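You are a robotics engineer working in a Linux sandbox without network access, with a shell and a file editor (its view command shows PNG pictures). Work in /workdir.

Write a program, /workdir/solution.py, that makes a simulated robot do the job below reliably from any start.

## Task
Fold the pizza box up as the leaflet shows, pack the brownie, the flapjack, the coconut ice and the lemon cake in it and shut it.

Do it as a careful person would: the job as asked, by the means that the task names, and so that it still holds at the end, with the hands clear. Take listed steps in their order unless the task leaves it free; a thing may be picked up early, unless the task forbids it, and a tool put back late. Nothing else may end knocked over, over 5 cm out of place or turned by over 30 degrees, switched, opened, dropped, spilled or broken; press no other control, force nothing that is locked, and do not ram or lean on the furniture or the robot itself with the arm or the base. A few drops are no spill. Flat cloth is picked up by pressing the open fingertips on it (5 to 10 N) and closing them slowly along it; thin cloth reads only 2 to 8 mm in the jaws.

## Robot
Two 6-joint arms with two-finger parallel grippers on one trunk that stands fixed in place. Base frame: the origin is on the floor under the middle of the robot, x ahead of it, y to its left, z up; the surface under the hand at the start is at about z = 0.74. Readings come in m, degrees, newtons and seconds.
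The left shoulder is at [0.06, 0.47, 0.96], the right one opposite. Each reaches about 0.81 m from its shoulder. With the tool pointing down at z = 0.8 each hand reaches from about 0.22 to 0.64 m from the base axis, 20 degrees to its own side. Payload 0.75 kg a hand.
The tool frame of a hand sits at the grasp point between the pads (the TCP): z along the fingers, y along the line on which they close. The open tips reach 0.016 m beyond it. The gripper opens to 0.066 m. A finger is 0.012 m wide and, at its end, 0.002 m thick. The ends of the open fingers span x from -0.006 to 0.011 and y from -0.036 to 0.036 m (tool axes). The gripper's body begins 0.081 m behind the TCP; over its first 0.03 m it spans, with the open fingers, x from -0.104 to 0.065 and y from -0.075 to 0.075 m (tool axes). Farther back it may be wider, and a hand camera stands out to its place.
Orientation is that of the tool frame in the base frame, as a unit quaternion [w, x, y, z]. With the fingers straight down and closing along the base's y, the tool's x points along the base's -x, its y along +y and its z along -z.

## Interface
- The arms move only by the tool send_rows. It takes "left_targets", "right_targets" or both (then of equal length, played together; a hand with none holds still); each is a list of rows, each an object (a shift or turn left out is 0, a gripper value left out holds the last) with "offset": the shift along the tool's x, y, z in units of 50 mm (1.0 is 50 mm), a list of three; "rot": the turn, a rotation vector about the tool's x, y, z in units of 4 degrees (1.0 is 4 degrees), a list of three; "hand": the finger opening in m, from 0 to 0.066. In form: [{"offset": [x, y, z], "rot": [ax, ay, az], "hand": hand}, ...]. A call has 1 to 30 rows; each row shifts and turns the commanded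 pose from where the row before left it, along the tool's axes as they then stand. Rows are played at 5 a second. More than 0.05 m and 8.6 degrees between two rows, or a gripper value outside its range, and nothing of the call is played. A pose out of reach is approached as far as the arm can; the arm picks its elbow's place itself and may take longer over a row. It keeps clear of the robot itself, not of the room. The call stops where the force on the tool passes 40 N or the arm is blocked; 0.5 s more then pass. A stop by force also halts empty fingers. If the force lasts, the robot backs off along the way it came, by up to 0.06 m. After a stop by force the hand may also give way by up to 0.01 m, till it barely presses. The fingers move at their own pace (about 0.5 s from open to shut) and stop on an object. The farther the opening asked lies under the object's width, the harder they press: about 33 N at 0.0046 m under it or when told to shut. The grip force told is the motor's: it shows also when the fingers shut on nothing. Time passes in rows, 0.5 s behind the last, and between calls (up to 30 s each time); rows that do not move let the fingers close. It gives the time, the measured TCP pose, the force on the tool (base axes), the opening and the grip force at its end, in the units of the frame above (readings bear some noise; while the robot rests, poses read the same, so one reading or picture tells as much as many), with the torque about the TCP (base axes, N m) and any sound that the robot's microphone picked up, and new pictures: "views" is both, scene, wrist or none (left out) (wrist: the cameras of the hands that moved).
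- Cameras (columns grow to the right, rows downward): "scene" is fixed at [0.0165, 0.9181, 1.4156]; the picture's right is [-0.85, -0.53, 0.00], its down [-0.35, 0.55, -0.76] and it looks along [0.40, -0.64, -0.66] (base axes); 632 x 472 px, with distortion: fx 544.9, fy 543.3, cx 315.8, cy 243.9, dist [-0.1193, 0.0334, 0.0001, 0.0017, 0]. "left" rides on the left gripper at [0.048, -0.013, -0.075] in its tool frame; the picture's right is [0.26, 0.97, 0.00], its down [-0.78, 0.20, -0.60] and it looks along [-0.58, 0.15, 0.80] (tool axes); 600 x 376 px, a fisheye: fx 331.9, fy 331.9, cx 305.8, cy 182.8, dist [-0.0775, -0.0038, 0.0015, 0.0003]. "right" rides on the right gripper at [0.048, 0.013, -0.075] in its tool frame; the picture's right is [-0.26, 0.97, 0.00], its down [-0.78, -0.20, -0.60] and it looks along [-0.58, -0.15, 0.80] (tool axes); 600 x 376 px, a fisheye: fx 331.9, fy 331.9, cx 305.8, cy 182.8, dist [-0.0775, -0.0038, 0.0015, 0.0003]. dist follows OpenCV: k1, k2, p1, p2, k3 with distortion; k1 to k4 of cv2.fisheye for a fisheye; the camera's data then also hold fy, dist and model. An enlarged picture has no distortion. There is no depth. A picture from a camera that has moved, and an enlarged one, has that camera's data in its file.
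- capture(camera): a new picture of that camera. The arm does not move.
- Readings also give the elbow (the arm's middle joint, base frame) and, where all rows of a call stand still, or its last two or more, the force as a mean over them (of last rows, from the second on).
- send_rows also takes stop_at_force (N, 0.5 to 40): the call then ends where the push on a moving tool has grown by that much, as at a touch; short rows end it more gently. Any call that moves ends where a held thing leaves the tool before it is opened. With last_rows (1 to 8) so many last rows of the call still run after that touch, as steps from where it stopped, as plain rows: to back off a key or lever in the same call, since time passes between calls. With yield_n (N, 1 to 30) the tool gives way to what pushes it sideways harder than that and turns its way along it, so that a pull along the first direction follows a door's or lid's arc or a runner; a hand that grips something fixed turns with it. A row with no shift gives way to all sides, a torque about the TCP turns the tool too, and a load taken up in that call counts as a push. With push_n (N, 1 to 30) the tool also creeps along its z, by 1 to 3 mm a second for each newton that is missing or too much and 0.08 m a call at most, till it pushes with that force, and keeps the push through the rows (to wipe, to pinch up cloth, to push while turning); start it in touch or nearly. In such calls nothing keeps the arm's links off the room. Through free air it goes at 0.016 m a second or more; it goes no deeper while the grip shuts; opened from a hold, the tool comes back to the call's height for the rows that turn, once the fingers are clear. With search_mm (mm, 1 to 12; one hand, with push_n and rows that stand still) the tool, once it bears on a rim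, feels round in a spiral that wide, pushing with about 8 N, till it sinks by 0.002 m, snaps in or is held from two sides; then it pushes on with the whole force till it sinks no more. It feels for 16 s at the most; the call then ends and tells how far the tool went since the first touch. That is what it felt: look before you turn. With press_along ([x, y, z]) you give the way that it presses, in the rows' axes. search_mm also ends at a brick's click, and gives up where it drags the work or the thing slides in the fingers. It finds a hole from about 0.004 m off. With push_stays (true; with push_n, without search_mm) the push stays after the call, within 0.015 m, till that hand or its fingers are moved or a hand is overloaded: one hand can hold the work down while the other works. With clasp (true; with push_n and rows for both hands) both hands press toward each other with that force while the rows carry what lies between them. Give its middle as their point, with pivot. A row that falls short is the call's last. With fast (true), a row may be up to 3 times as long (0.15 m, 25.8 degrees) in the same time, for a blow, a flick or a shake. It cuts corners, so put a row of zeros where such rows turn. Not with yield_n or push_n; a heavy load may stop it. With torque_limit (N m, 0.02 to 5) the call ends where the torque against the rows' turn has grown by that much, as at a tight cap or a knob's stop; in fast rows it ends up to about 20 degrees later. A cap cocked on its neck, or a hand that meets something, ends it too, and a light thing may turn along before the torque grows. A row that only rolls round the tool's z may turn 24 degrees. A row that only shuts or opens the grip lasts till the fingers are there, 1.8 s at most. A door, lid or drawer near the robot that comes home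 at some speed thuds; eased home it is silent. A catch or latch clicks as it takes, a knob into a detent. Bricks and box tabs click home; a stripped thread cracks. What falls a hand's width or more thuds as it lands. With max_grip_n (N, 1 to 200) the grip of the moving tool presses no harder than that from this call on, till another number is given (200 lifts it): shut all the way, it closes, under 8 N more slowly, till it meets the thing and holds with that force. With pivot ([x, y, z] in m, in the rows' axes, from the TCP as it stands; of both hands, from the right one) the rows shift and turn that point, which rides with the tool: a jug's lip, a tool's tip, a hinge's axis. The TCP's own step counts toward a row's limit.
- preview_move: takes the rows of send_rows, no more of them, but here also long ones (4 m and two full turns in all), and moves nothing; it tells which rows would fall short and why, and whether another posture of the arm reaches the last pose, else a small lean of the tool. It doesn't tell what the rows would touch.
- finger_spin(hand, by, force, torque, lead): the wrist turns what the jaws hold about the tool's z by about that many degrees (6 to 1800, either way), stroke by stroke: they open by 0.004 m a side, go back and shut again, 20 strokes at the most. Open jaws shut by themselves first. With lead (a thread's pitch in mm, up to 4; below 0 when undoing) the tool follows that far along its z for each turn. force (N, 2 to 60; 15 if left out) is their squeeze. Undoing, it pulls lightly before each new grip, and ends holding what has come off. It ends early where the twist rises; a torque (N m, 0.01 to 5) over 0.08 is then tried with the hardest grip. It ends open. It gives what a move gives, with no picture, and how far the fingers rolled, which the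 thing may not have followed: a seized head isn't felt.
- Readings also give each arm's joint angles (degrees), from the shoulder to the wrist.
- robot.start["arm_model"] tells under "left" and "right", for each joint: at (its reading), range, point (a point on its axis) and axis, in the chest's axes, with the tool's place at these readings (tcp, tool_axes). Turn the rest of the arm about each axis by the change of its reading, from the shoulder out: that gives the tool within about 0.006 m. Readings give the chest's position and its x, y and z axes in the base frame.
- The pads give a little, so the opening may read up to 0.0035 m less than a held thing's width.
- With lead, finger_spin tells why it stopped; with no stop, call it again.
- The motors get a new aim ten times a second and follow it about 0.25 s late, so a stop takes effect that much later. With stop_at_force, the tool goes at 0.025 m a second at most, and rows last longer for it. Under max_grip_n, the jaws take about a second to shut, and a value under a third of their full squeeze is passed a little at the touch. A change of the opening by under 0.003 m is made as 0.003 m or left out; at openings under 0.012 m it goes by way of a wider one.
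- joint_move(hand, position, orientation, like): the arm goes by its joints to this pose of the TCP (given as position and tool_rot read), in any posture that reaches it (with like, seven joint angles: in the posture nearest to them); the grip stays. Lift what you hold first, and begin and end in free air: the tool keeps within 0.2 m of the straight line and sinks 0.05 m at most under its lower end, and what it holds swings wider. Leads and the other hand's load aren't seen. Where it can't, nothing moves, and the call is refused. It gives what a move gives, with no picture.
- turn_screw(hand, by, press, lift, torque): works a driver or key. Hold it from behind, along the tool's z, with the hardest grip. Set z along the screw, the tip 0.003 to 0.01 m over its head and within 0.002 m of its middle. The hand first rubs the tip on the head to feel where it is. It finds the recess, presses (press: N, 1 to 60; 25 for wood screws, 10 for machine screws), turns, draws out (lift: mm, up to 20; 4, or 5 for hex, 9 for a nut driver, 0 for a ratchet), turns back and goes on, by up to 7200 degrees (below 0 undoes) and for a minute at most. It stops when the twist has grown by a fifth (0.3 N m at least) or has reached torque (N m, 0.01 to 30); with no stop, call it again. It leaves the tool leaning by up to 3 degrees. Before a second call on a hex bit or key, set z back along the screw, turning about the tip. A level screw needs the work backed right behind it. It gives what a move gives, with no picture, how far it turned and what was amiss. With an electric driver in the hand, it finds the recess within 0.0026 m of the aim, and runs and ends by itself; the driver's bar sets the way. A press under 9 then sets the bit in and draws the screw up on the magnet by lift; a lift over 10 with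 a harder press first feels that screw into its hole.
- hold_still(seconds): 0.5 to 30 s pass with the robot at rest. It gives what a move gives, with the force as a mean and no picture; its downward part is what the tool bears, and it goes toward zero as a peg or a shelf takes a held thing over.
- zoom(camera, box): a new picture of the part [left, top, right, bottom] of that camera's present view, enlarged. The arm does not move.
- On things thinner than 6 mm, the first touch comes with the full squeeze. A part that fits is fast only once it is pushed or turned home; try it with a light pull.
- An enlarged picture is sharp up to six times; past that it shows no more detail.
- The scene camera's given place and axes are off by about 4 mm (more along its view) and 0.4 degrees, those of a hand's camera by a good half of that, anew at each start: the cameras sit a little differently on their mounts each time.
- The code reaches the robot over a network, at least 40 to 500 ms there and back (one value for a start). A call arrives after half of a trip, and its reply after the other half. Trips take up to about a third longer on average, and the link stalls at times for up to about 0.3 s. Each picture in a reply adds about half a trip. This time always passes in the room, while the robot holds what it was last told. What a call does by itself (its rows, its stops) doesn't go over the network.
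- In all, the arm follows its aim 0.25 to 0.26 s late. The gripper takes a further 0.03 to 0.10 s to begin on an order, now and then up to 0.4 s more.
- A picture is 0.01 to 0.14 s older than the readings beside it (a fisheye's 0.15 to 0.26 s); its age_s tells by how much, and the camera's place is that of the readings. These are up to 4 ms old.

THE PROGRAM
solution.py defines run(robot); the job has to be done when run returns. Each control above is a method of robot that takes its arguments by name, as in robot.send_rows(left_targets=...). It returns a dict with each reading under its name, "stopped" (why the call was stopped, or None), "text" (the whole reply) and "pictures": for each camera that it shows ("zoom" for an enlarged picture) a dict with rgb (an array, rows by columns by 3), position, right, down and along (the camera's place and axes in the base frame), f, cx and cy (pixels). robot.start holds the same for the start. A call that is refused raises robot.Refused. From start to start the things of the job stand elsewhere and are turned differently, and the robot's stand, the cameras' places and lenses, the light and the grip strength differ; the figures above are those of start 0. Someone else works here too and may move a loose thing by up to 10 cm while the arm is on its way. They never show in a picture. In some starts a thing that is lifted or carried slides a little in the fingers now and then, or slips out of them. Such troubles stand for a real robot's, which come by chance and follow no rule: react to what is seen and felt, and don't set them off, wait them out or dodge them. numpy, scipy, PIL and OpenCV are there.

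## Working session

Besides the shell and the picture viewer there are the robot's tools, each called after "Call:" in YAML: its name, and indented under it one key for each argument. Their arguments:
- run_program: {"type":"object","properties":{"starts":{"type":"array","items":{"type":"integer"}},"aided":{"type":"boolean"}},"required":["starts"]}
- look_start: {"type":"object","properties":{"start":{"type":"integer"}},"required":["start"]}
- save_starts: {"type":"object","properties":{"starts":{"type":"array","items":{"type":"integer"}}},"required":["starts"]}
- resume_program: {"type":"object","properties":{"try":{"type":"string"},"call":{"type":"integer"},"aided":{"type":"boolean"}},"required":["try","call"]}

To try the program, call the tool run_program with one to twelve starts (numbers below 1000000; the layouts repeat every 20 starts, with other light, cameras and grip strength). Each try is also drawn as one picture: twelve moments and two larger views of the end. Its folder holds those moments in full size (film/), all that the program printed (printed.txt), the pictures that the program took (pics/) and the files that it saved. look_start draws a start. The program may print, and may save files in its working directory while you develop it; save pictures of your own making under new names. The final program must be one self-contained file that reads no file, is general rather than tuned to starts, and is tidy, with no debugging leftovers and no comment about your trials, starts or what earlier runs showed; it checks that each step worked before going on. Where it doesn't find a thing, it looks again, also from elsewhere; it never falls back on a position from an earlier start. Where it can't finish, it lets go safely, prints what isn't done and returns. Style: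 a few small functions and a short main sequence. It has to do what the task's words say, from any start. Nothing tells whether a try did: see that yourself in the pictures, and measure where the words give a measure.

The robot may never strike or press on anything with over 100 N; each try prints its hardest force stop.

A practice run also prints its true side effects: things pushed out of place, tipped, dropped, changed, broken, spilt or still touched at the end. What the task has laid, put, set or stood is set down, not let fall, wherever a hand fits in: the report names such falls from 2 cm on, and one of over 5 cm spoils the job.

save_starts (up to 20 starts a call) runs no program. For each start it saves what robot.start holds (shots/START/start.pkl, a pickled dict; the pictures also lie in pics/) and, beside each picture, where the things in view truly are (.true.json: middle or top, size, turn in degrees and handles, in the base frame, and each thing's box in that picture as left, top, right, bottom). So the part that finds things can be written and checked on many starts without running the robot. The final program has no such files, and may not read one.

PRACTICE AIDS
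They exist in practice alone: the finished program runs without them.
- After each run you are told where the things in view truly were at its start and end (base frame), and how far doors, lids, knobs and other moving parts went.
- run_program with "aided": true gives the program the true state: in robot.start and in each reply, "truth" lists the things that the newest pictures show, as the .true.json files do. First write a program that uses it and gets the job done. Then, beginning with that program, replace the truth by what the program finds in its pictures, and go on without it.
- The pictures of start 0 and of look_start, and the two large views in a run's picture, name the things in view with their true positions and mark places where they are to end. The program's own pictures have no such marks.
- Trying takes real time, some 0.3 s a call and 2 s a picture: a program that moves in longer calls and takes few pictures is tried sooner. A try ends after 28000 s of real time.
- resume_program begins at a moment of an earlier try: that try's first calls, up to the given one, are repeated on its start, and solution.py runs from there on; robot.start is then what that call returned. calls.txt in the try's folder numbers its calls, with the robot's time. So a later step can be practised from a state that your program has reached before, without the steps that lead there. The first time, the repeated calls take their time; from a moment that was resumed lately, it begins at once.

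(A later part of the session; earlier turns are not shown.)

View /workdir/tmp/ends.png

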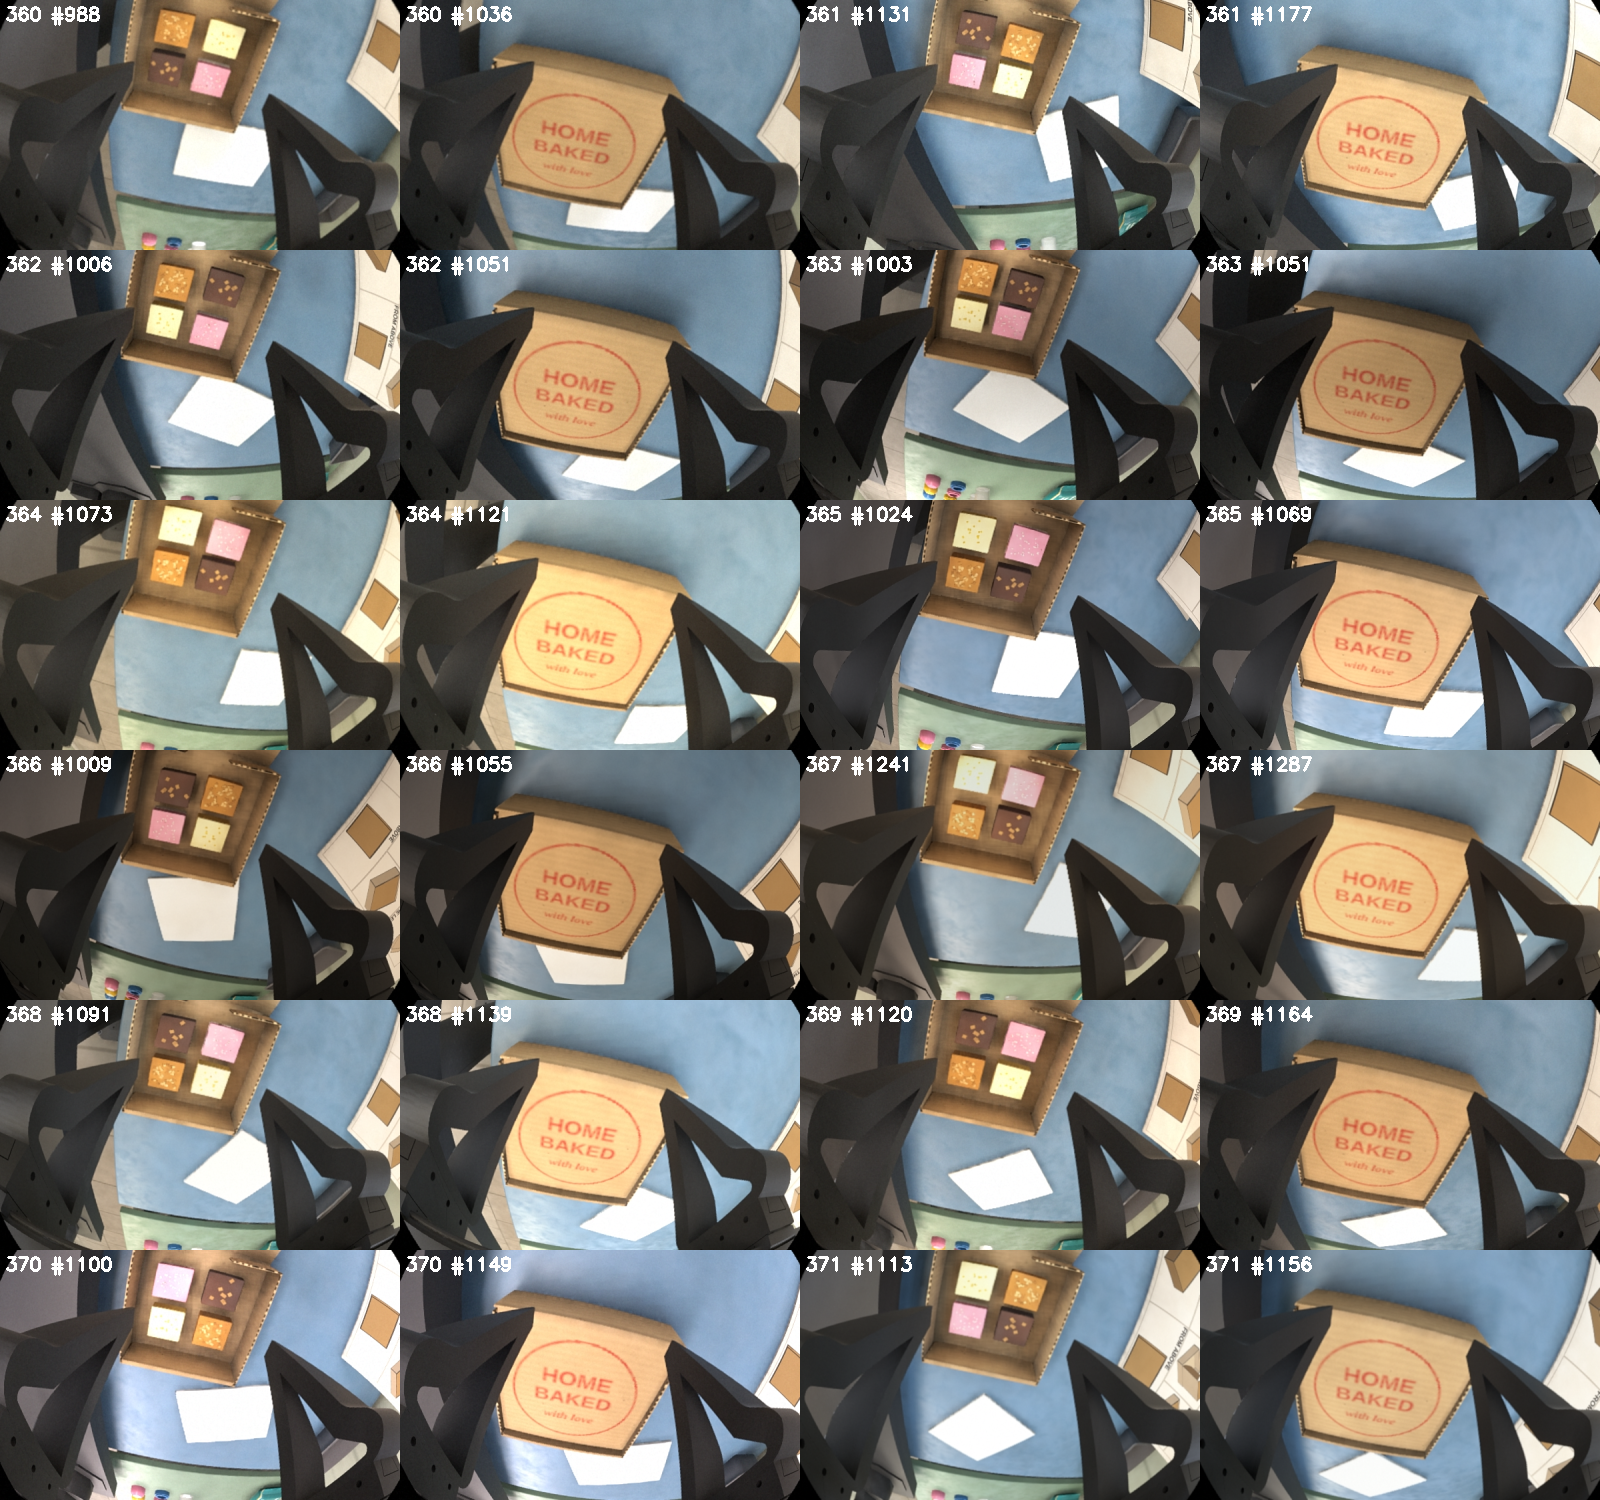

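Call:
run_program:
  starts: [372,373,374,375,376,377,378,379,382,385,391,399]

```text
start 372: the program ran to its end; ended at 1785 s after 1170 calls; force stops 3, the hardest at 44 N; side effects: none; picture: runs/091_start372/film.png
truly, at the start (base frame, m): pizza box middle [0.294, 0.282, 0.741], turned 30.0 degrees; brownie middle [0.269, -0.095, 0.759], turned 129.0 degrees; pizza box inside top [0.293, 0.284, 0.743], turned 30.0 degrees; flapjack middle [0.324, -0.161, 0.759], turned 131.0 degrees; coconut ice middle [0.346, -0.031, 0.759], turned 133.0 degrees; lemon cake middle [0.401, -0.097, 0.759], turned 130.0 degrees; square cake slab middle [0.335, -0.096, 0.744], turned 130.0 degrees; pizza box right front ear middle [0.45, 0.237, 0.741], turned to -0.0 degrees (shut 90.0, open 0.0); pizza box front wall middle [0.353, 0.181, 0.741], turned to -0.0 degrees (shut 90.0, open 0.0); pizza box right side middle [0.39, 0.339, 0.741], turned to -0.0 degrees (shut 90.0, open 0.0); pizza box wall top middle [0.367, 0.156, 0.741], turned to -0.0 degrees (shut 90.0, open 0.0); pizza box inner wall middle [0.381, 0.131, 0.741], turned to -0.0 degrees (shut 90.0, open 0.0); pizza box left front ear middle [0.256, 0.124, 0.741], turned to -0.0 degrees (shut 90.0, open 0.0); pizza box right back ear middle [0.332, 0.439, 0.741], turned to 0.0 degrees (shut 90.0, open 0.0); pizza box left side middle [0.197, 0.226, 0.741], turned to 0.0 degrees (shut 90.0, open 0.0); pizza box back wall middle [0.235, 0.383, 0.741], turned to -0.0 degrees (shut 90.0, open 0.0)
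truly, at the end (base frame, m): pizza box middle [0.319, 0.136, 0.741], turned -1.0 degrees; feeding bottle middle [0.44, -0.58, 0.793], turned -90.0 degrees; pizza box back wall middle [0.32, 0.229, 0.767], turned to 87.7 degrees (shut 90.0, open 0.0); feeding bottle middle [0.44, -0.67, 0.793], turned -110.0 degrees; pizza box lid middle [0.319, 0.143, 0.789], turned to 94.5 degrees (shut 90.0, open 0.0); pizza box left lid wing middle [0.237, 0.142, 0.769], turned to 92.1 degrees (shut 90.0, open 0.0); pizza box left side middle [0.232, 0.137, 0.767], turned to 89.7 degrees (shut 90.0, open 0.0); square cake slab middle [0.335, -0.098, 0.744], turned 130.0 degrees; pizza box right side middle [0.405, 0.134, 0.767], turned to 89.7 degrees (shut 90.0, open 0.0); feeding bottle middle [0.44, -0.76, 0.793], turned -70.0 degrees; pizza box wall top middle [0.317, 0.047, 0.793], turned to 78.6 degrees (shut 90.0, open 0.0); leaflet middle [0.674, 0.336, 0.873], turned -83.0 degrees; pizza box inner wall middle [0.317, 0.051, 0.769], turned to 100.5 degrees (shut 90.0, open 0.0)
truly, parts that move: pizza box right front ear turns from 90 (shut) to 0 (open) degrees: -0 at the start, -9.1 to 141.6 on the way, 89.6 at the end; pizza box front wall turns from 90 (shut) to 0 (open) degrees: -0 at the start, -1.2 to 90.6 on the way, 89.6 at the end; pizza box right side turns from 90 (shut) to 0 (open) degrees: -0 at the start, -0 to 139 on the way, 89.7 at the end; pizza box wall top turns from 90 (shut) to 0 (open) degrees: -0 at the start, -0.2 to 81.6 on the way, 78.6 at the end; pizza box inner wall turns from 90 (shut) to 0 (open) degrees: -0 at the start, -0.4 to 144 on the way, 100.5 at the end; pizza box left front ear turns from 90 (shut) to 0 (open) degrees: -0 at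 the start, -2.4 to 141.1 on the way, 89.6 at the end; pizza box right back ear turns from 90 (shut) to 0 (open) degrees: 0 at the start, -9.1 to 163.3 on the way, 89.5 at the end; pizza box left side turns from 90 (shut) to 0 (open) degrees: 0 at the start, 0 to 132.8 on the way, 89.7 at the end

start 373: the program ran to its end; ended at 1722 s after 983 calls; force stops 1, the hardest at 40 N; side effects: none; picture: runs/091_start373/film.png
truly, at the start (base frame, m): pizza box middle [0.369, 0.204, 0.741], turned -5.0 degrees; brownie middle [0.419, -0.168, 0.759], turned -9.0 degrees; pizza box inside top [0.369, 0.206, 0.743], turned -5.0 degrees; flapjack middle [0.334, -0.155, 0.759], turned -8.0 degrees; coconut ice middle [0.403, -0.267, 0.759], turned -6.0 degrees; lemon cake middle [0.318, -0.254, 0.759], turned -9.0 degrees; square cake slab middle [0.369, -0.211, 0.744], turned -9.0 degrees; pizza box front wall middle [0.359, 0.087, 0.741], turned to -0.0 degrees (shut 90.0, open 0.0); pizza box wall top middle [0.357, 0.058, 0.741], turned to -0.0 degrees (shut 90.0, open 0.0); pizza box left front ear middle [0.247, 0.097, 0.741], turned to -0.0 degrees (shut 90.0, open 0.0); pizza box inner wall middle [0.354, 0.03, 0.741], turned to 0.0 degrees (shut 90.0, open 0.0); pizza box left side middle [0.258, 0.214, 0.741], turned to 0.0 degrees (shut 90.0, open 0.0); pizza box right front ear middle [0.471, 0.077, 0.741], turned to -0.0 degrees (shut 90.0, open 0.0); pizza box right side middle [0.481, 0.194, 0.741], turned to 0.0 degrees (shut 90.0, open 0.0); pizza box back wall middle [0.379, 0.321, 0.741], turned to -0.0 degrees (shut 90.0, open 0.0); pizza box left back ear middle [0.268, 0.33, 0.741], turned to 0.0 degrees (shut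 90.0, open 0.0)
truly, at the end (base frame, m): pizza box middle [0.32, 0.042, 0.741], turned -2.0 degrees; pizza box inside top [0.32, 0.044, 0.743], turned -2.0 degrees; square cake slab middle [0.368, -0.211, 0.744], turned -9.0 degrees; pizza box back wall middle [0.323, 0.135, 0.767], turned to 87.7 degrees (shut 90.0, open 0.0); feeding bottle middle [0.49, -0.68, 0.793], turned -90.0 degrees; pizza box wall top middle [0.318, -0.046, 0.793], turned to 76.8 degrees (shut 90.0, open 0.0); pizza box front wall middle [0.318, -0.049, 0.767], turned to 89.7 degrees (shut 90.0, open 0.0); pizza box inner wall middle [0.318, -0.043, 0.769], turned to 103.0 degrees (shut 90.0, open 0.0); pizza box lid middle [0.321, 0.049, 0.789], turned to 94.5 degrees (shut 90.0, open 0.0); leaflet middle [0.67, 0.287, 0.873], turned -84.0 degrees; pizza box left lid wing middle [0.24, 0.049, 0.769], turned to 95.4 degrees (shut 90.0, open 0.0); pizza box left side middle [0.234, 0.045, 0.767], turned to 89.6 degrees (shut 90.0, open 0.0)
truly, parts that move: pizza box front wall turns from 90 (shut) to 0 (open) degrees: -0 at the start, -0.8 to 91.1 on the way, 89.7 at the end; pizza box wall top turns from 90 (shut) to 0 (open) degrees: -0 at the start, -0.2 to 81.2 on the way, 76.8 at the end; pizza box left front ear turns from 90 (shut) to 0 (open) degrees: -0 at the start, -3.6 to 141.8 on the way, 89.6 at the end; pizza box inner wall turns from 90 (shut) to 0 (open) degrees: 0 at the start, -0.2 to 147.8 on the way, 103 at the end; pizza box left side turns from 90 (shut) to 0 (open) degrees: 0 at the start, 0 to 136.3 on the way, 89.6 at the end; pizza box right front ear turns from 90 (shut) to 0 (open) degrees: -0 at the start, -8.9 to 140.2 on the way, 89.6 at the end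; pizza box right side turns from 90 (shut) to 0 (open) degrees: 0 at the start, 0 to 138.9 on the way, 89.6 at the end; pizza box back wall turns from 90 (shut) to 0 (open) degrees: -0 at the start, -0.8 to 90.7 on the way, 87.7 at the end

start 374: the program ran to its end; ended at 1655 s after 1116 calls; force stops 0; side effects: none; picture: runs/091_start374/film.png
truly, at the start (base frame, m): pizza box middle [0.38, 0.279, 0.741], turned 8.0 degrees; brownie middle [0.574, -0.059, 0.759], turned -20.0 degrees; pizza box inside top [0.38, 0.281, 0.743], turned 8.0 degrees; flapjack middle [0.493, -0.029, 0.759], turned -19.0 degrees; coconut ice middle [0.54, -0.153, 0.759], turned -16.0 degrees; lemon cake middle [0.459, -0.123, 0.759], turned -20.0 degrees; pizza box right side middle [0.491, 0.295, 0.741], turned to 0.0 degrees (shut 90.0, open 0.0); pizza box front wall middle [0.397, 0.163, 0.741], turned to -0.0 degrees (shut 90.0, open 0.0); pizza box left side middle [0.269, 0.263, 0.741], turned to 0.0 degrees (shut 90.0, open 0.0); pizza box wall top middle [0.401, 0.135, 0.741], turned to -0.0 degrees (shut 90.0, open 0.0); pizza box back wall middle [0.364, 0.395, 0.741], turned to -0.0 degrees (shut 90.0, open 0.0); pizza box right front ear middle [0.508, 0.179, 0.741], turned to -0.0 degrees (shut 90.0, open 0.0); pizza box inner wall middle [0.405, 0.106, 0.741], turned to 0.0 degrees (shut 90.0, open 0.0); leaflet middle [0.655, 0.358, 0.873], turned -94.0 degrees; pizza box left front ear middle [0.286, 0.147, 0.741], turned to -0.0 degrees (shut 90.0, open 0.0); pizza box right back ear middle [0.475, 0.411, 0.741], turned to 0.0 degrees (shut 90.0, open 0.0)
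truly, at the end (base frame, m): pizza box middle [0.317, 0.048, 0.741], turned -2.0 degrees; brownie middle [0.348, 0.027, 0.754], turned -2.0 degrees; pizza box inside top [0.317, 0.05, 0.743], turned -2.0 degrees; feeding bottle middle [0.49, -0.63, 0.793], turned -90.0 degrees; pizza box back wall middle [0.319, 0.14, 0.767], turned to 87.6 degrees (shut 90.0, open 0.0); pizza box left back ear middle [0.261, 0.138, 0.767], turned to 89.6 degrees (shut 90.0, open 0.0); pizza box right back ear middle [0.378, 0.134, 0.767], turned to 89.7 degrees (shut 90.0, open 0.0); pizza box wall top middle [0.314, -0.04, 0.793], turned to 74.6 degrees (shut 90.0, open 0.0); feeding bottle middle [0.49, -0.72, 0.793], turned -110.0 degrees; pizza box front wall middle [0.314, -0.044, 0.767], turned to 89.8 degrees (shut 90.0, open 0.0); leaflet middle [0.655, 0.358, 0.873], turned -94.0 degrees; pizza box inner wall middle [0.314, -0.037, 0.769], turned to 105.6 degrees (shut 90.0, open 0.0); pizza box lid middle [0.317, 0.055, 0.79], turned to 93.8 degrees (shut 90.0, open 0.0); pizza box left lid wing middle [0.236, 0.054, 0.77], turned to 93.2 degrees (shut 90.0, open 0.0); pizza box left side middle [0.23, 0.05, 0.767], turned to 89.5 degrees (shut 90.0, open 0.0)
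truly, parts that move: pizza box right side turns from 90 (shut) to 0 (open) degrees: 0 at the start, 0 to 136.5 on the way, 89.5 at the end; pizza box front wall turns from 90 (shut) to 0 (open) degrees: -0 at the start, -1.8 to 91.3 on the way, 89.8 at the end; pizza box left side turns from 90 (shut) to 0 (open) degrees: 0 at the start, 0 to 136.6 on the way, 89.5 at the end; pizza box wall top turns from 90 (shut) to 0 (open) degrees: -0 at the start, -0.4 to 80.3 on the way, 74.6 at the end; pizza box back wall turns from 90 (shut) to 0 (open) degrees: -0 at the start, -0.7 to 90.7 on the way, 87.6 at the end; pizza box right front ear turns from 90 (shut) to 0 (open) degrees: -0 at the start, -2.4 to 140.5 on the way, 89.6 at the end; pizza box inner wall turns from 90 (shut) to 0 (open) degrees: 0 at the start, -0.7 to 154.6 on the way, 105.6 at the end; pizza box left front ear turns from 90 (shut) to 0 (open) degrees: -0 at the start, -4.2 to 141.5 on the way, 89.6 at the end

start 375: the program ran to its end; ended at 1912 s after 1119 calls; force stops 3, the hardest at 40 N; side effects: none; picture: runs/091_start375/film.png
truly, at the start (base frame, m): pizza box middle [0.295, 0.323, 0.741], turned -2.0 degrees; brownie middle [0.407, -0.15, 0.759], turned -137.0 degrees; pizza box inside top [0.295, 0.325, 0.743], turned -2.0 degrees; flapjack middle [0.469, -0.091, 0.759], turned -136.0 degrees; coconut ice middle [0.338, -0.077, 0.759], turned -133.0 degrees; lemon cake middle [0.401, -0.018, 0.759], turned -137.0 degrees; pizza box right front ear middle [0.404, 0.203, 0.741], turned to -0.0 degrees (shut 90.0, open 0.0); pizza box right side middle [0.407, 0.32, 0.741], turned to 0.0 degrees (shut 90.0, open 0.0); pizza box front wall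 middle [0.292, 0.206, 0.741], turned to -0.0 degrees (shut 90.0, open 0.0); pizza box wall top middle [0.291, 0.177, 0.741], turned to -0.0 degrees (shut 90.0, open 0.0); pizza box inner wall middle [0.29, 0.149, 0.741], turned to 0.0 degrees (shut 90.0, open 0.0); pizza box right back ear middle [0.41, 0.437, 0.741], turned to 0.0 degrees (shut 90.0, open 0.0); pizza box left front ear middle [0.18, 0.209, 0.741], turned to -0.0 degrees (shut 90.0, open 0.0); leaflet middle [0.628, 0.344, 0.873], turned -98.0 degrees; pizza box left side middle [0.183, 0.326, 0.741], turned to 0.0 degrees (shut 90.0, open 0.0); pizza box back wall middle [0.298, 0.44, 0.741], turned to -0.0 degrees (shut 90.0, open 0.0)
truly, at the end (base frame, m): pizza box middle [0.264, 0.096, 0.741], turned 0.0 degrees; lemon cake middle [0.297, 0.125, 0.754], turned -179.0 degrees; feeding bottle middle [0.44, -0.58, 0.793], turned -90.0 degrees; pizza box back wall middle [0.264, 0.189, 0.767], turned to 87.7 degrees (shut 90.0, open 0.0); feeding bottle middle [0.44, -0.67, 0.793], turned -110.0 degrees; pizza box lid middle [0.264, 0.103, 0.789], turned to 94.4 degrees (shut 90.0, open 0.0); leaflet middle [0.628, 0.344, 0.873], turned -98.0 degrees; pizza box right lid wing middle [0.346, 0.101, 0.769], turned to 91.0 degrees (shut 90.0, open 0.0); pizza box right side middle [0.351, 0.097, 0.767], turned to 89.8 degrees (shut 90.0, open 0.0); square cake slab middle [0.404, -0.084, 0.744], turned -137.0 degrees; pizza box left side middle [0.178, 0.095, 0.767], turned to 89.6 degrees (shut 90.0, open 0.0); feeding bottle middle [0.44, -0.76, 0.793], turned -70.0 degrees
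truly, parts that move: pizza box right front ear turns from 90 (shut) to 0 (open) degrees: -0 at the start, -3.2 to 140.3 on the way, 89.6 at the end; pizza box right side turns from 90 (shut) to 0 (open) degrees: 0 at the start, 0 to 136.1 on the way, 89.8 at the end; pizza box front wall turns from 90 (shut) to 0 (open) degrees: -0 at the start, -1.7 to 92.5 on the way, 89.6 at the end; pizza box wall top turns from 90 (shut) to 0 (open) degrees: -0 at the start, -0.3 to 80.6 on the way, 77.1 at the end; pizza box inner wall turns from 90 (shut) to 0 (open) degrees: 0 at the start, -0.1 to 144.9 on the way, 101.9 at the end; pizza box right back ear turns from 90 (shut) to 0 (open) degrees: 0 at the start, -2.4 to 163.2 on the way, 89.5 at the end; pizza box left front ear turns from 90 (shut) to 0 (open) degrees: -0 at the start, -3.6 to 141.1 on the way, 89.6 at the end; pizza box left side turns from 90 (shut) to 0 (open) degrees: 0 at the start, 0 to 134.8 on the way, 89.6 at the end

start 376: the program ran to its end; ended at 1701 s after 1081 calls; force stops 0; side effects: none; picture: runs/091_start376/film.png
truly, at the start (base frame, m): pizza box middle [0.255, 0.065, 0.741], turned -6.0 degrees; brownie middle [0.355, -0.319, 0.759], turned -131.0 degrees; pizza box inside top [0.255, 0.067, 0.743], turned -6.0 degrees; flapjack middle [0.411, -0.254, 0.759], turned -130.0 degrees; coconut ice middle [0.279, -0.254, 0.759], turned -127.0 degrees; lemon cake middle [0.336, -0.188, 0.759], turned -131.0 degrees; pizza box front wall middle [0.242, -0.051, 0.741], turned to -0.0 degrees (shut 90.0, open 0.0); pizza box wall top middle [0.239, -0.08, 0.741], turned to -0.0 degrees (shut 90.0, open 0.0); pizza box right front ear middle [0.354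, -0.063, 0.741], turned to -0.0 degrees (shut 90.0, open 0.0); pizza box inner wall middle [0.236, -0.108, 0.741], turned to 0.0 degrees (shut 90.0, open 0.0); pizza box right side middle [0.366, 0.053, 0.741], turned to 0.0 degrees (shut 90.0, open 0.0); pizza box left side middle [0.143, 0.078, 0.741], turned to -0.0 degrees (shut 90.0, open 0.0); pizza box back wall middle [0.267, 0.182, 0.741], turned to -0.0 degrees (shut 90.0, open 0.0); pizza box right back ear middle [0.379, 0.169, 0.741], turned to 0.0 degrees (shut 90.0, open 0.0); square cake slab middle [0.345, -0.254, 0.744], turned -131.0 degrees; pizza box left back ear middle [0.156, 0.194, 0.741], turned to 0.0 degrees (shut 90.0, open 0.0)
truly, at the end (base frame, m): pizza box middle [0.334, 0.049, 0.741], turned -9.0 degrees; pizza box inside top [0.335, 0.05, 0.743], turned -9.0 degrees; square cake slab middle [0.345, -0.254, 0.744], turned -131.0 degrees; pizza box back wall middle [0.349, 0.14, 0.767], turned to 87.7 degrees (shut 90.0, open 0.0); leaflet middle [0.597, 0.265, 0.873], turned -83.0 degrees; feeding bottle middle [0.44, -0.73, 0.793], turned -90.0 degrees; pizza box wall top middle [0.32, -0.038, 0.793], turned to 75.2 degrees (shut 90.0, open 0.0); pizza box front wall middle [0.32, -0.042, 0.767], turned to 89.7 degrees (shut 90.0, open 0.0); pizza box inner wall middle [0.321, -0.035, 0.769], turned to 104.3 degrees (shut 90.0, open 0.0); pizza box lid flap middle [0.321, -0.031, 0.766], turned to 84.9 degrees (shut 90.0, open 0.0); pizza box lid middle [0.335, 0.056, 0.79], turned to 94.2 degrees (shut 90.0, open 0.0); pizza box left lid wing middle [0.254, 0.066, 0.77], turned to 90.1 degrees (shut 90.0, open 0.0); pizza box left side middle [0.249, 0.063, 0.767], turned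 to 89.5 degrees (shut 90.0, open 0.0)
truly, parts that move: pizza box front wall turns from 90 (shut) to 0 (open) degrees: -0 at the start, -2.5 to 93.6 on the way, 89.7 at the end; pizza box wall top turns from 90 (shut) to 0 (open) degrees: -0 at the start, -0.3 to 80.3 on the way, 75.2 at the end; pizza box right front ear turns from 90 (shut) to 0 (open) degrees: -0 at the start, -7.6 to 141 on the way, 89.6 at the end; pizza box inner wall turns from 90 (shut) to 0 (open) degrees: 0 at the start, -0.4 to 151.8 on the way, 104.3 at the end; pizza box right side turns from 90 (shut) to 0 (open) degrees: 0 at the start, 0 to 137.8 on the way, 89.5 at the end; pizza box left side turns from 90 (shut) to 0 (open) degrees: -0 at the start, -0 to 136 on the way, 89.5 at the end; pizza box back wall turns from 90 (shut) to 0 (open) degrees: -0 at the start, -1 to 90.7 on the way, 87.7 at the end; pizza box right back ear turns from 90 (shut) to 0 (open) degrees: 0 at the start, -7.6 to 162.6 on the way, 89.8 at the end

start 377: the program ran to its end; ended at 1778 s after 1024 calls; force stops 0; side effects: none; picture: runs/091_start377/film.png
truly, at the start (base frame, m): pizza box middle [0.356, 0.141, 0.741], turned 31.0 degrees; brownie middle [0.446, -0.279, 0.759], turned -128.0 degrees; pizza box inside top [0.355, 0.142, 0.743], turned 31.0 degrees; flapjack middle [0.499, -0.211, 0.759], turned -127.0 degrees; coconut ice middle [0.368, -0.217, 0.759], turned -125.0 degrees; lemon cake middle [0.42, -0.15, 0.759], turned -128.0 degrees; pizza box front wall middle [0.416, 0.04, 0.741], turned to -0.0 degrees (shut 90.0, open 0.0); pizza box left side middle [0.259, 0.083, 0.741], turned to 0.0 degrees (shut 90.0, open 0.0); pizza box left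 front ear middle [0.32, -0.018, 0.741], turned to -0.0 degrees (shut 90.0, open 0.0); pizza box wall top middle [0.43, 0.015, 0.741], turned to -0.0 degrees (shut 90.0, open 0.0); pizza box inner wall middle [0.445, -0.009, 0.741], turned to -0.0 degrees (shut 90.0, open 0.0); pizza box right side middle [0.452, 0.198, 0.741], turned to 0.0 degrees (shut 90.0, open 0.0); pizza box right front ear middle [0.512, 0.097, 0.741], turned to -0.0 degrees (shut 90.0, open 0.0); square cake slab middle [0.433, -0.214, 0.744], turned -128.0 degrees; pizza box back wall middle [0.295, 0.241, 0.741], turned to -0.0 degrees (shut 90.0, open 0.0); pizza box left back ear middle [0.2, 0.184, 0.741], turned to 0.0 degrees (shut 90.0, open 0.0)
truly, at the end (base frame, m): pizza box middle [0.318, 0.044, 0.741], turned -1.0 degrees; pizza box inside top [0.318, 0.046, 0.743], turned -1.0 degrees; square cake slab middle [0.433, -0.214, 0.744], turned -128.0 degrees; feeding bottle middle [0.44, -0.68, 0.793], turned -90.0 degrees; pizza box back wall middle [0.32, 0.137, 0.767], turned to 87.8 degrees (shut 90.0, open 0.0); pizza box wall top middle [0.316, -0.044, 0.793], turned to 74.9 degrees (shut 90.0, open 0.0); pizza box front wall middle [0.316, -0.048, 0.767], turned to 89.8 degrees (shut 90.0, open 0.0); pizza box inner wall middle [0.316, -0.041, 0.769], turned to 105.4 degrees (shut 90.0, open 0.0); pizza box lid middle [0.318, 0.051, 0.789], turned to 94.3 degrees (shut 90.0, open 0.0); feeding bottle middle [0.44, -0.77, 0.793], turned -110.0 degrees; pizza box left lid wing middle [0.237, 0.05, 0.769], turned to 91.9 degrees (shut 90.0, open 0.0); pizza box left side middle [0.232, 0.046, 0.767], turned to 89.6 degrees (shut 90.0, open 0.0)
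truly, parts that move: pizza box front wall turns from 90 (shut) to 0 (open) degrees: -0 at the start, -2.1 to 90.5 on the way, 89.8 at the end; pizza box left side turns from 90 (shut) to 0 (open) degrees: 0 at the start, 0 to 136.2 on the way, 89.6 at the end; pizza box left front ear turns from 90 (shut) to 0 (open) degrees: -0 at the start, -3.6 to 141.5 on the way, 89.6 at the end; pizza box wall top turns from 90 (shut) to 0 (open) degrees: -0 at the start, -0.2 to 80.3 on the way, 74.9 at the end; pizza box inner wall turns from 90 (shut) to 0 (open) degrees: -0 at the start, -0.5 to 154.6 on the way, 105.4 at the end; pizza box right side turns from 90 (shut) to 0 (open) degrees: 0 at the start, 0 to 140.1 on the way, 89.6 at the end; pizza box right front ear turns from 90 (shut) to 0 (open) degrees: -0 at the start, -11.4 to 142.6 on the way, 89.6 at the end; pizza box back wall turns from 90 (shut) to 0 (open) degrees: -0 at the start, -0.7 to 90.7 on the way, 87.8 at the end

start 378: the program ran to its end; ended at 1582 s after 1017 calls; force stops 0; side effects: none; picture: runs/091_start378/film.png
truly, at the start (base frame, m): pizza box middle [0.392, 0.191, 0.741], turned 3.0 degrees; brownie middle [0.499, -0.299, 0.759], turned -117.0 degrees; pizza box inside top [0.391, 0.193, 0.743], turned 3.0 degrees; flapjack middle [0.537, -0.222, 0.759], turned -115.0 degrees; coconut ice middle [0.41, -0.255, 0.759], turned -113.0 degrees; lemon cake middle [0.448, -0.178, 0.759], turned -116.0 degrees; pizza box front wall middle [0.397, 0.074, 0.741], turned to -0.0 degrees (shut 90.0, open 0.0); pizza box left front ear middle [0.285, 0.069, 0.741], turned to -0.0 degrees (shut 90.0, open 0.0); pizza box wall top middle [0.398, 0.045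, 0.741], turned to -0.0 degrees (shut 90.0, open 0.0); pizza box inner wall middle [0.399, 0.017, 0.741], turned to 0.0 degrees (shut 90.0, open 0.0); pizza box left side middle [0.28, 0.186, 0.741], turned to 0.0 degrees (shut 90.0, open 0.0); pizza box right front ear middle [0.509, 0.079, 0.741], turned to -0.0 degrees (shut 90.0, open 0.0); pizza box right side middle [0.504, 0.196, 0.741], turned to 0.0 degrees (shut 90.0, open 0.0); pizza box back wall middle [0.386, 0.308, 0.741], turned to -0.0 degrees (shut 90.0, open 0.0); pizza box left back ear middle [0.274, 0.303, 0.741], turned to 0.0 degrees (shut 90.0, open 0.0); square cake slab middle [0.473, -0.238, 0.744], turned -116.0 degrees
truly, at the end (base frame, m): pizza box middle [0.359, 0.018, 0.741], turned 0.0 degrees; pizza box inside top [0.359, 0.02, 0.743], turned 0.0 degrees; square cake slab middle [0.473, -0.238, 0.744], turned -116.0 degrees; pizza box wall top middle [0.359, -0.07, 0.793], turned to 74.8 degrees (shut 90.0, open 0.0); pizza box front wall middle [0.359, -0.073, 0.767], turned to 89.7 degrees (shut 90.0, open 0.0); pizza box inner wall middle [0.359, -0.066, 0.769], turned to 104.3 degrees (shut 90.0, open 0.0); pizza box back wall middle [0.36, 0.111, 0.767], turned to 87.7 degrees (shut 90.0, open 0.0)
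truly, parts that move: pizza box front wall turns from 90 (shut) to 0 (open) degrees: -0 at the start, -1.8 to 90.5 on the way, 89.7 at the end; pizza box left front ear turns from 90 (shut) to 0 (open) degrees: -0 at the start, -17.1 to 142.3 on the way, 89.6 at the end; pizza box wall top turns from 90 (shut) to 0 (open) degrees: -0 at the start, -0.2 to 79.8 on the way, 74.8 at the end; pizza box inner wall turns from 90 (shut) to 0 (open) degrees: 0 at the start, -0.4 to 150.7 on the way, 104.3 at the end; pizza box left side turns from 90 (shut) to 0 (open) degrees: 0 at the start, 0 to 142.3 on the way, 89.5 at the end; pizza box right front ear turns from 90 (shut) to 0 (open) degrees: -0 at the start, -2.7 to 140.6 on the way, 89.6 at the end; pizza box right side turns from 90 (shut) to 0 (open) degrees: 0 at the start, 0 to 135.8 on the way, 89.5 at the end; pizza box back wall turns from 90 (shut) to 0 (open) degrees: -0 at the start, -0.5 to 90.7 on the way, 87.7 at the end

start 379: the program ran to its end; ended at 1669 s after 993 calls; force stops 0; side effects: none; picture: runs/091_start379/film.png
truly, at the start (base frame, m): pizza box middle [0.308, 0.185, 0.741], turned 0.0 degrees; brownie middle [0.427, -0.08, 0.759], turned 60.0 degrees; pizza box inside top [0.308, 0.187, 0.743], turned 0.0 degrees; flapjack middle [0.385, -0.155, 0.759], turned 62.0 degrees; coconut ice middle [0.514, -0.129, 0.759], turned 64.0 degrees; lemon cake middle [0.472, -0.204, 0.759], turned 61.0 degrees; square cake slab middle [0.45, -0.142, 0.744], turned 61.0 degrees; pizza box front wall middle [0.308, 0.068, 0.741], turned to -0.0 degrees (shut 90.0, open 0.0); pizza box wall top middle [0.308, 0.039, 0.741], turned to -0.0 degrees (shut 90.0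, open 0.0); pizza box right front ear middle [0.42, 0.068, 0.741], turned to -0.0 degrees (shut 90.0, open 0.0); pizza box right side middle [0.42, 0.185, 0.741], turned to 0.0 degrees (shut 90.0, open 0.0); pizza box inner wall middle [0.308, 0.01, 0.741], turned to 0.0 degrees (shut 90.0, open 0.0); pizza box left front ear middle [0.196, 0.067, 0.741], turned to -0.0 degrees (shut 90.0, open 0.0); pizza box left side middle [0.196, 0.185, 0.741], turned to 0.0 degrees (shut 90.0, open 0.0); pizza box back wall middle [0.308, 0.302, 0.741], turned to -0.0 degrees (shut 90.0, open 0.0); pizza box right back ear middle [0.42, 0.302, 0.741], turned to 0.0 degrees (shut 90.0, open 0.0)
truly, at the end (base frame, m): pizza box middle [0.328, 0.058, 0.741], turned -31.0 degrees; pizza box inside top [0.329, 0.06, 0.743], turned -31.0 degrees; lemon cake middle [0.287, 0.047, 0.754], turned -31.0 degrees; feeding bottle middle [0.44, -0.68, 0.793], turned -90.0 degrees; square cake slab middle [0.45, -0.142, 0.744], turned 61.0 degrees; pizza box back wall middle [0.376, 0.138, 0.767], turned to 87.7 degrees (shut 90.0, open 0.0); pizza box left lid wing middle [0.261, 0.104, 0.769], turned to 93.8 degrees (shut 90.0, open 0.0); pizza box left side middle [0.254, 0.103, 0.767], turned to 89.6 degrees (shut 90.0, open 0.0); pizza box right front ear middle [0.331, -0.047, 0.767], turned to 89.6 degrees (shut 90.0, open 0.0); pizza box lid middle [0.331, 0.064, 0.789], turned to 94.4 degrees (shut 90.0, open 0.0); pizza box wall top middle [0.282, -0.017, 0.794], turned to 73.7 degrees (shut 90.0, open 0.0); feeding bottle middle [0.44, -0.77, 0.793], turned -110.0 degrees; pizza box front wall middle [0.28, -0.02, 0.767], turned to 89.8 degrees (shut 90.0, open 0.0); pizza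 box inner wall middle [0.284, -0.014, 0.769], turned to 106.4 degrees (shut 90.0, open 0.0)
truly, parts that move: pizza box front wall turns from 90 (shut) to 0 (open) degrees: -0 at the start, -1.7 to 90.5 on the way, 89.8 at the end; pizza box wall top turns from 90 (shut) to 0 (open) degrees: -0 at the start, -0.1 to 79.5 on the way, 73.7 at the end; pizza box right front ear turns from 90 (shut) to 0 (open) degrees: -0 at the start, -2.6 to 142.2 on the way, 89.6 at the end; pizza box right side turns from 90 (shut) to 0 (open) degrees: 0 at the start, 0 to 134.7 on the way, 89.7 at the end; pizza box inner wall turns from 90 (shut) to 0 (open) degrees: 0 at the start, -0.1 to 154.6 on the way, 106.4 at the end; pizza box left front ear turns from 90 (shut) to 0 (open) degrees: -0 at the start, -1.5 to 141.2 on the way, 89.6 at the end; pizza box left side turns from 90 (shut) to 0 (open) degrees: 0 at the start, 0 to 135 on the way, 89.6 at the end; pizza box back wall turns from 90 (shut) to 0 (open) degrees: -0 at the start, -0.8 to 90.7 on the way, 87.7 at the end

start 382: the program ran to its end; ended at 1701 s after 1088 calls; force stops 0; side effects: none; picture: runs/091_start382/film.png
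truly, at the start (base frame, m): pizza box middle [0.401, 0.159, 0.742], turned -8.0 degrees; brownie middle [0.351, -0.092, 0.759], turned 58.0 degrees; pizza box inside top [0.401, 0.161, 0.743], turned -8.0 degrees; flapjack middle [0.306, -0.165, 0.759], turned 60.0 degrees; coconut ice middle [0.436, -0.144, 0.759], turned 62.0 degrees; lemon cake middle [0.391, -0.218, 0.759], turned 59.0 degrees; square cake slab middle [0.371, -0.155, 0.744], turned 58.0 degrees; pizza box left side middle [0.29, 0.174, 0.742], turned to -0.0 degrees (shut 90.0, open 0.0); pizza box left front ear middle [0.274, 0.058, 0.742], turned to 0.0 degrees (shut 90.0, open 0.0); pizza box front wall middle [0.386, 0.043, 0.742], turned to -0.0 degrees (shut 90.0, open 0.0); pizza box wall top middle [0.382, 0.014, 0.742], turned to -0.0 degrees (shut 90.0, open 0.0); pizza box inner wall middle [0.378, -0.014, 0.742], turned to 0.0 degrees (shut 90.0, open 0.0); pizza box left back ear middle [0.306, 0.29, 0.742], turned to 0.0 degrees (shut 90.0, open 0.0); pizza box back wall middle [0.417, 0.276, 0.742], turned to 0.0 degrees (shut 90.0, open 0.0); pizza box right side middle [0.512, 0.144, 0.742], turned to 0.0 degrees (shut 90.0, open 0.0); pizza box right front ear middle [0.497, 0.028, 0.742], turned to 0.0 degrees (shut 90.0, open 0.0)
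truly, at the end (base frame, m): pizza box middle [0.308, 0.064, 0.741], turned 0.0 degrees; square cake slab middle [0.371, -0.155, 0.744], turned 59.0 degrees; feeding bottle middle [0.44, -0.68, 0.793], turned -90.0 degrees; pizza box back wall middle [0.307, 0.157, 0.767], turned to 87.7 degrees (shut 90.0, open 0.0); pizza box lid middle [0.308, 0.071, 0.789], turned to 94.5 degrees (shut 90.0, open 0.0); pizza box wall top middle [0.308, -0.024, 0.793], turned to 76.6 degrees (shut 90.0, open 0.0); pizza box front wall middle [0.308, -0.027, 0.767], turned to 89.6 degrees (shut 90.0, open 0.0); feeding bottle middle [0.44, -0.77, 0.793], turned -110.0 degrees; pizza box inner wall middle [0.308, -0.02, 0.769], turned to 102.5 degrees (shut 90.0, open 0.0); pizza box left side middle [0.221, 0.064, 0.767], turned to 89.7 degrees (shut 90.0, open 0.0); pizza box right lid wing middle [0.389, 0.069, 0.769], turned to 90.8 degrees (shut 90.0, open 0.0)
truly, parts that move: pizza box left side turns from 90 (shut) to 0 (open) degrees: -0 at the start, -0 to 136.2 on the way, 89.7 at the end; pizza box left front ear turns from 90 (shut) to 0 (open) degrees: 0 at the start, -3.6 to 142.2 on the way, 89.6 at the end; pizza box front wall turns from 90 (shut) to 0 (open) degrees: -0 at the start, -1.3 to 93 on the way, 89.6 at the end; pizza box wall top turns from 90 (shut) to 0 (open) degrees: -0 at the start, -0.5 to 80.7 on the way, 76.6 at the end; pizza box inner wall turns from 90 (shut) to 0 (open) degrees: 0 at the start, -0.1 to 143.9 on the way, 102.5 at the end; pizza box left back ear turns from 90 (shut) to 0 (open) degrees: 0 at the start, -3.4 to 163.5 on the way, 89.8 at the end; pizza box back wall turns from 90 (shut) to 0 (open) degrees: 0 at the start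, -1.1 to 90.7 on the way, 87.7 at the end; pizza box right side turns from 90 (shut) to 0 (open) degrees: 0 at the start, 0 to 137 on the way, 89.7 at the end

start 385: the program ran to its end; ended at 1607 s after 1046 calls; force stops 0; side effects: none; picture: runs/091_start385/film.png
truly, at the start (base frame, m): pizza box middle [0.361, 0.29, 0.741], turned -7.0 degrees; brownie middle [0.432, -0.156, 0.759], turned -169.0 degrees; pizza box inside top [0.362, 0.291, 0.743], turned -7.0 degrees; flapjack middle [0.516, -0.14, 0.759], turned -168.0 degrees; coconut ice middle [0.412, -0.058, 0.759], turned -165.0 degrees; lemon cake middle [0.497, -0.041, 0.759], turned -169.0 degrees; pizza box front wall middle [0.348, 0.173, 0.741], turned to -0.0 degrees (shut 90.0, open 0.0); pizza box wall top middle [0.344, 0.145, 0.741], turned to -0.0 degrees (shut 90.0, open 0.0); pizza box inner wall middle [0.341, 0.116, 0.741], turned to 0.0 degrees (shut 90.0, open 0.0); pizza box right front ear middle [0.459, 0.16, 0.741], turned to -0.0 degrees (shut 90.0, open 0.0); square cake slab middle [0.464, -0.099, 0.744], turned -169.0 degrees; pizza box left front ear middle [0.236, 0.186, 0.741], turned to -0.0 degrees (shut 90.0, open 0.0); pizza box right side middle [0.473, 0.276, 0.741], turned to 0.0 degrees (shut 90.0, open 0.0); pizza box left side middle [0.25, 0.303, 0.741], turned to 0.0 degrees (shut 90.0, open 0.0); pizza box back wall middle [0.375, 0.406, 0.741], turned to -0.0 degrees (shut 90.0, open 0.0); pizza box right back ear middle [0.486, 0.392, 0.741], turned to 0.0 degrees (shut 90.0, open 0.0)
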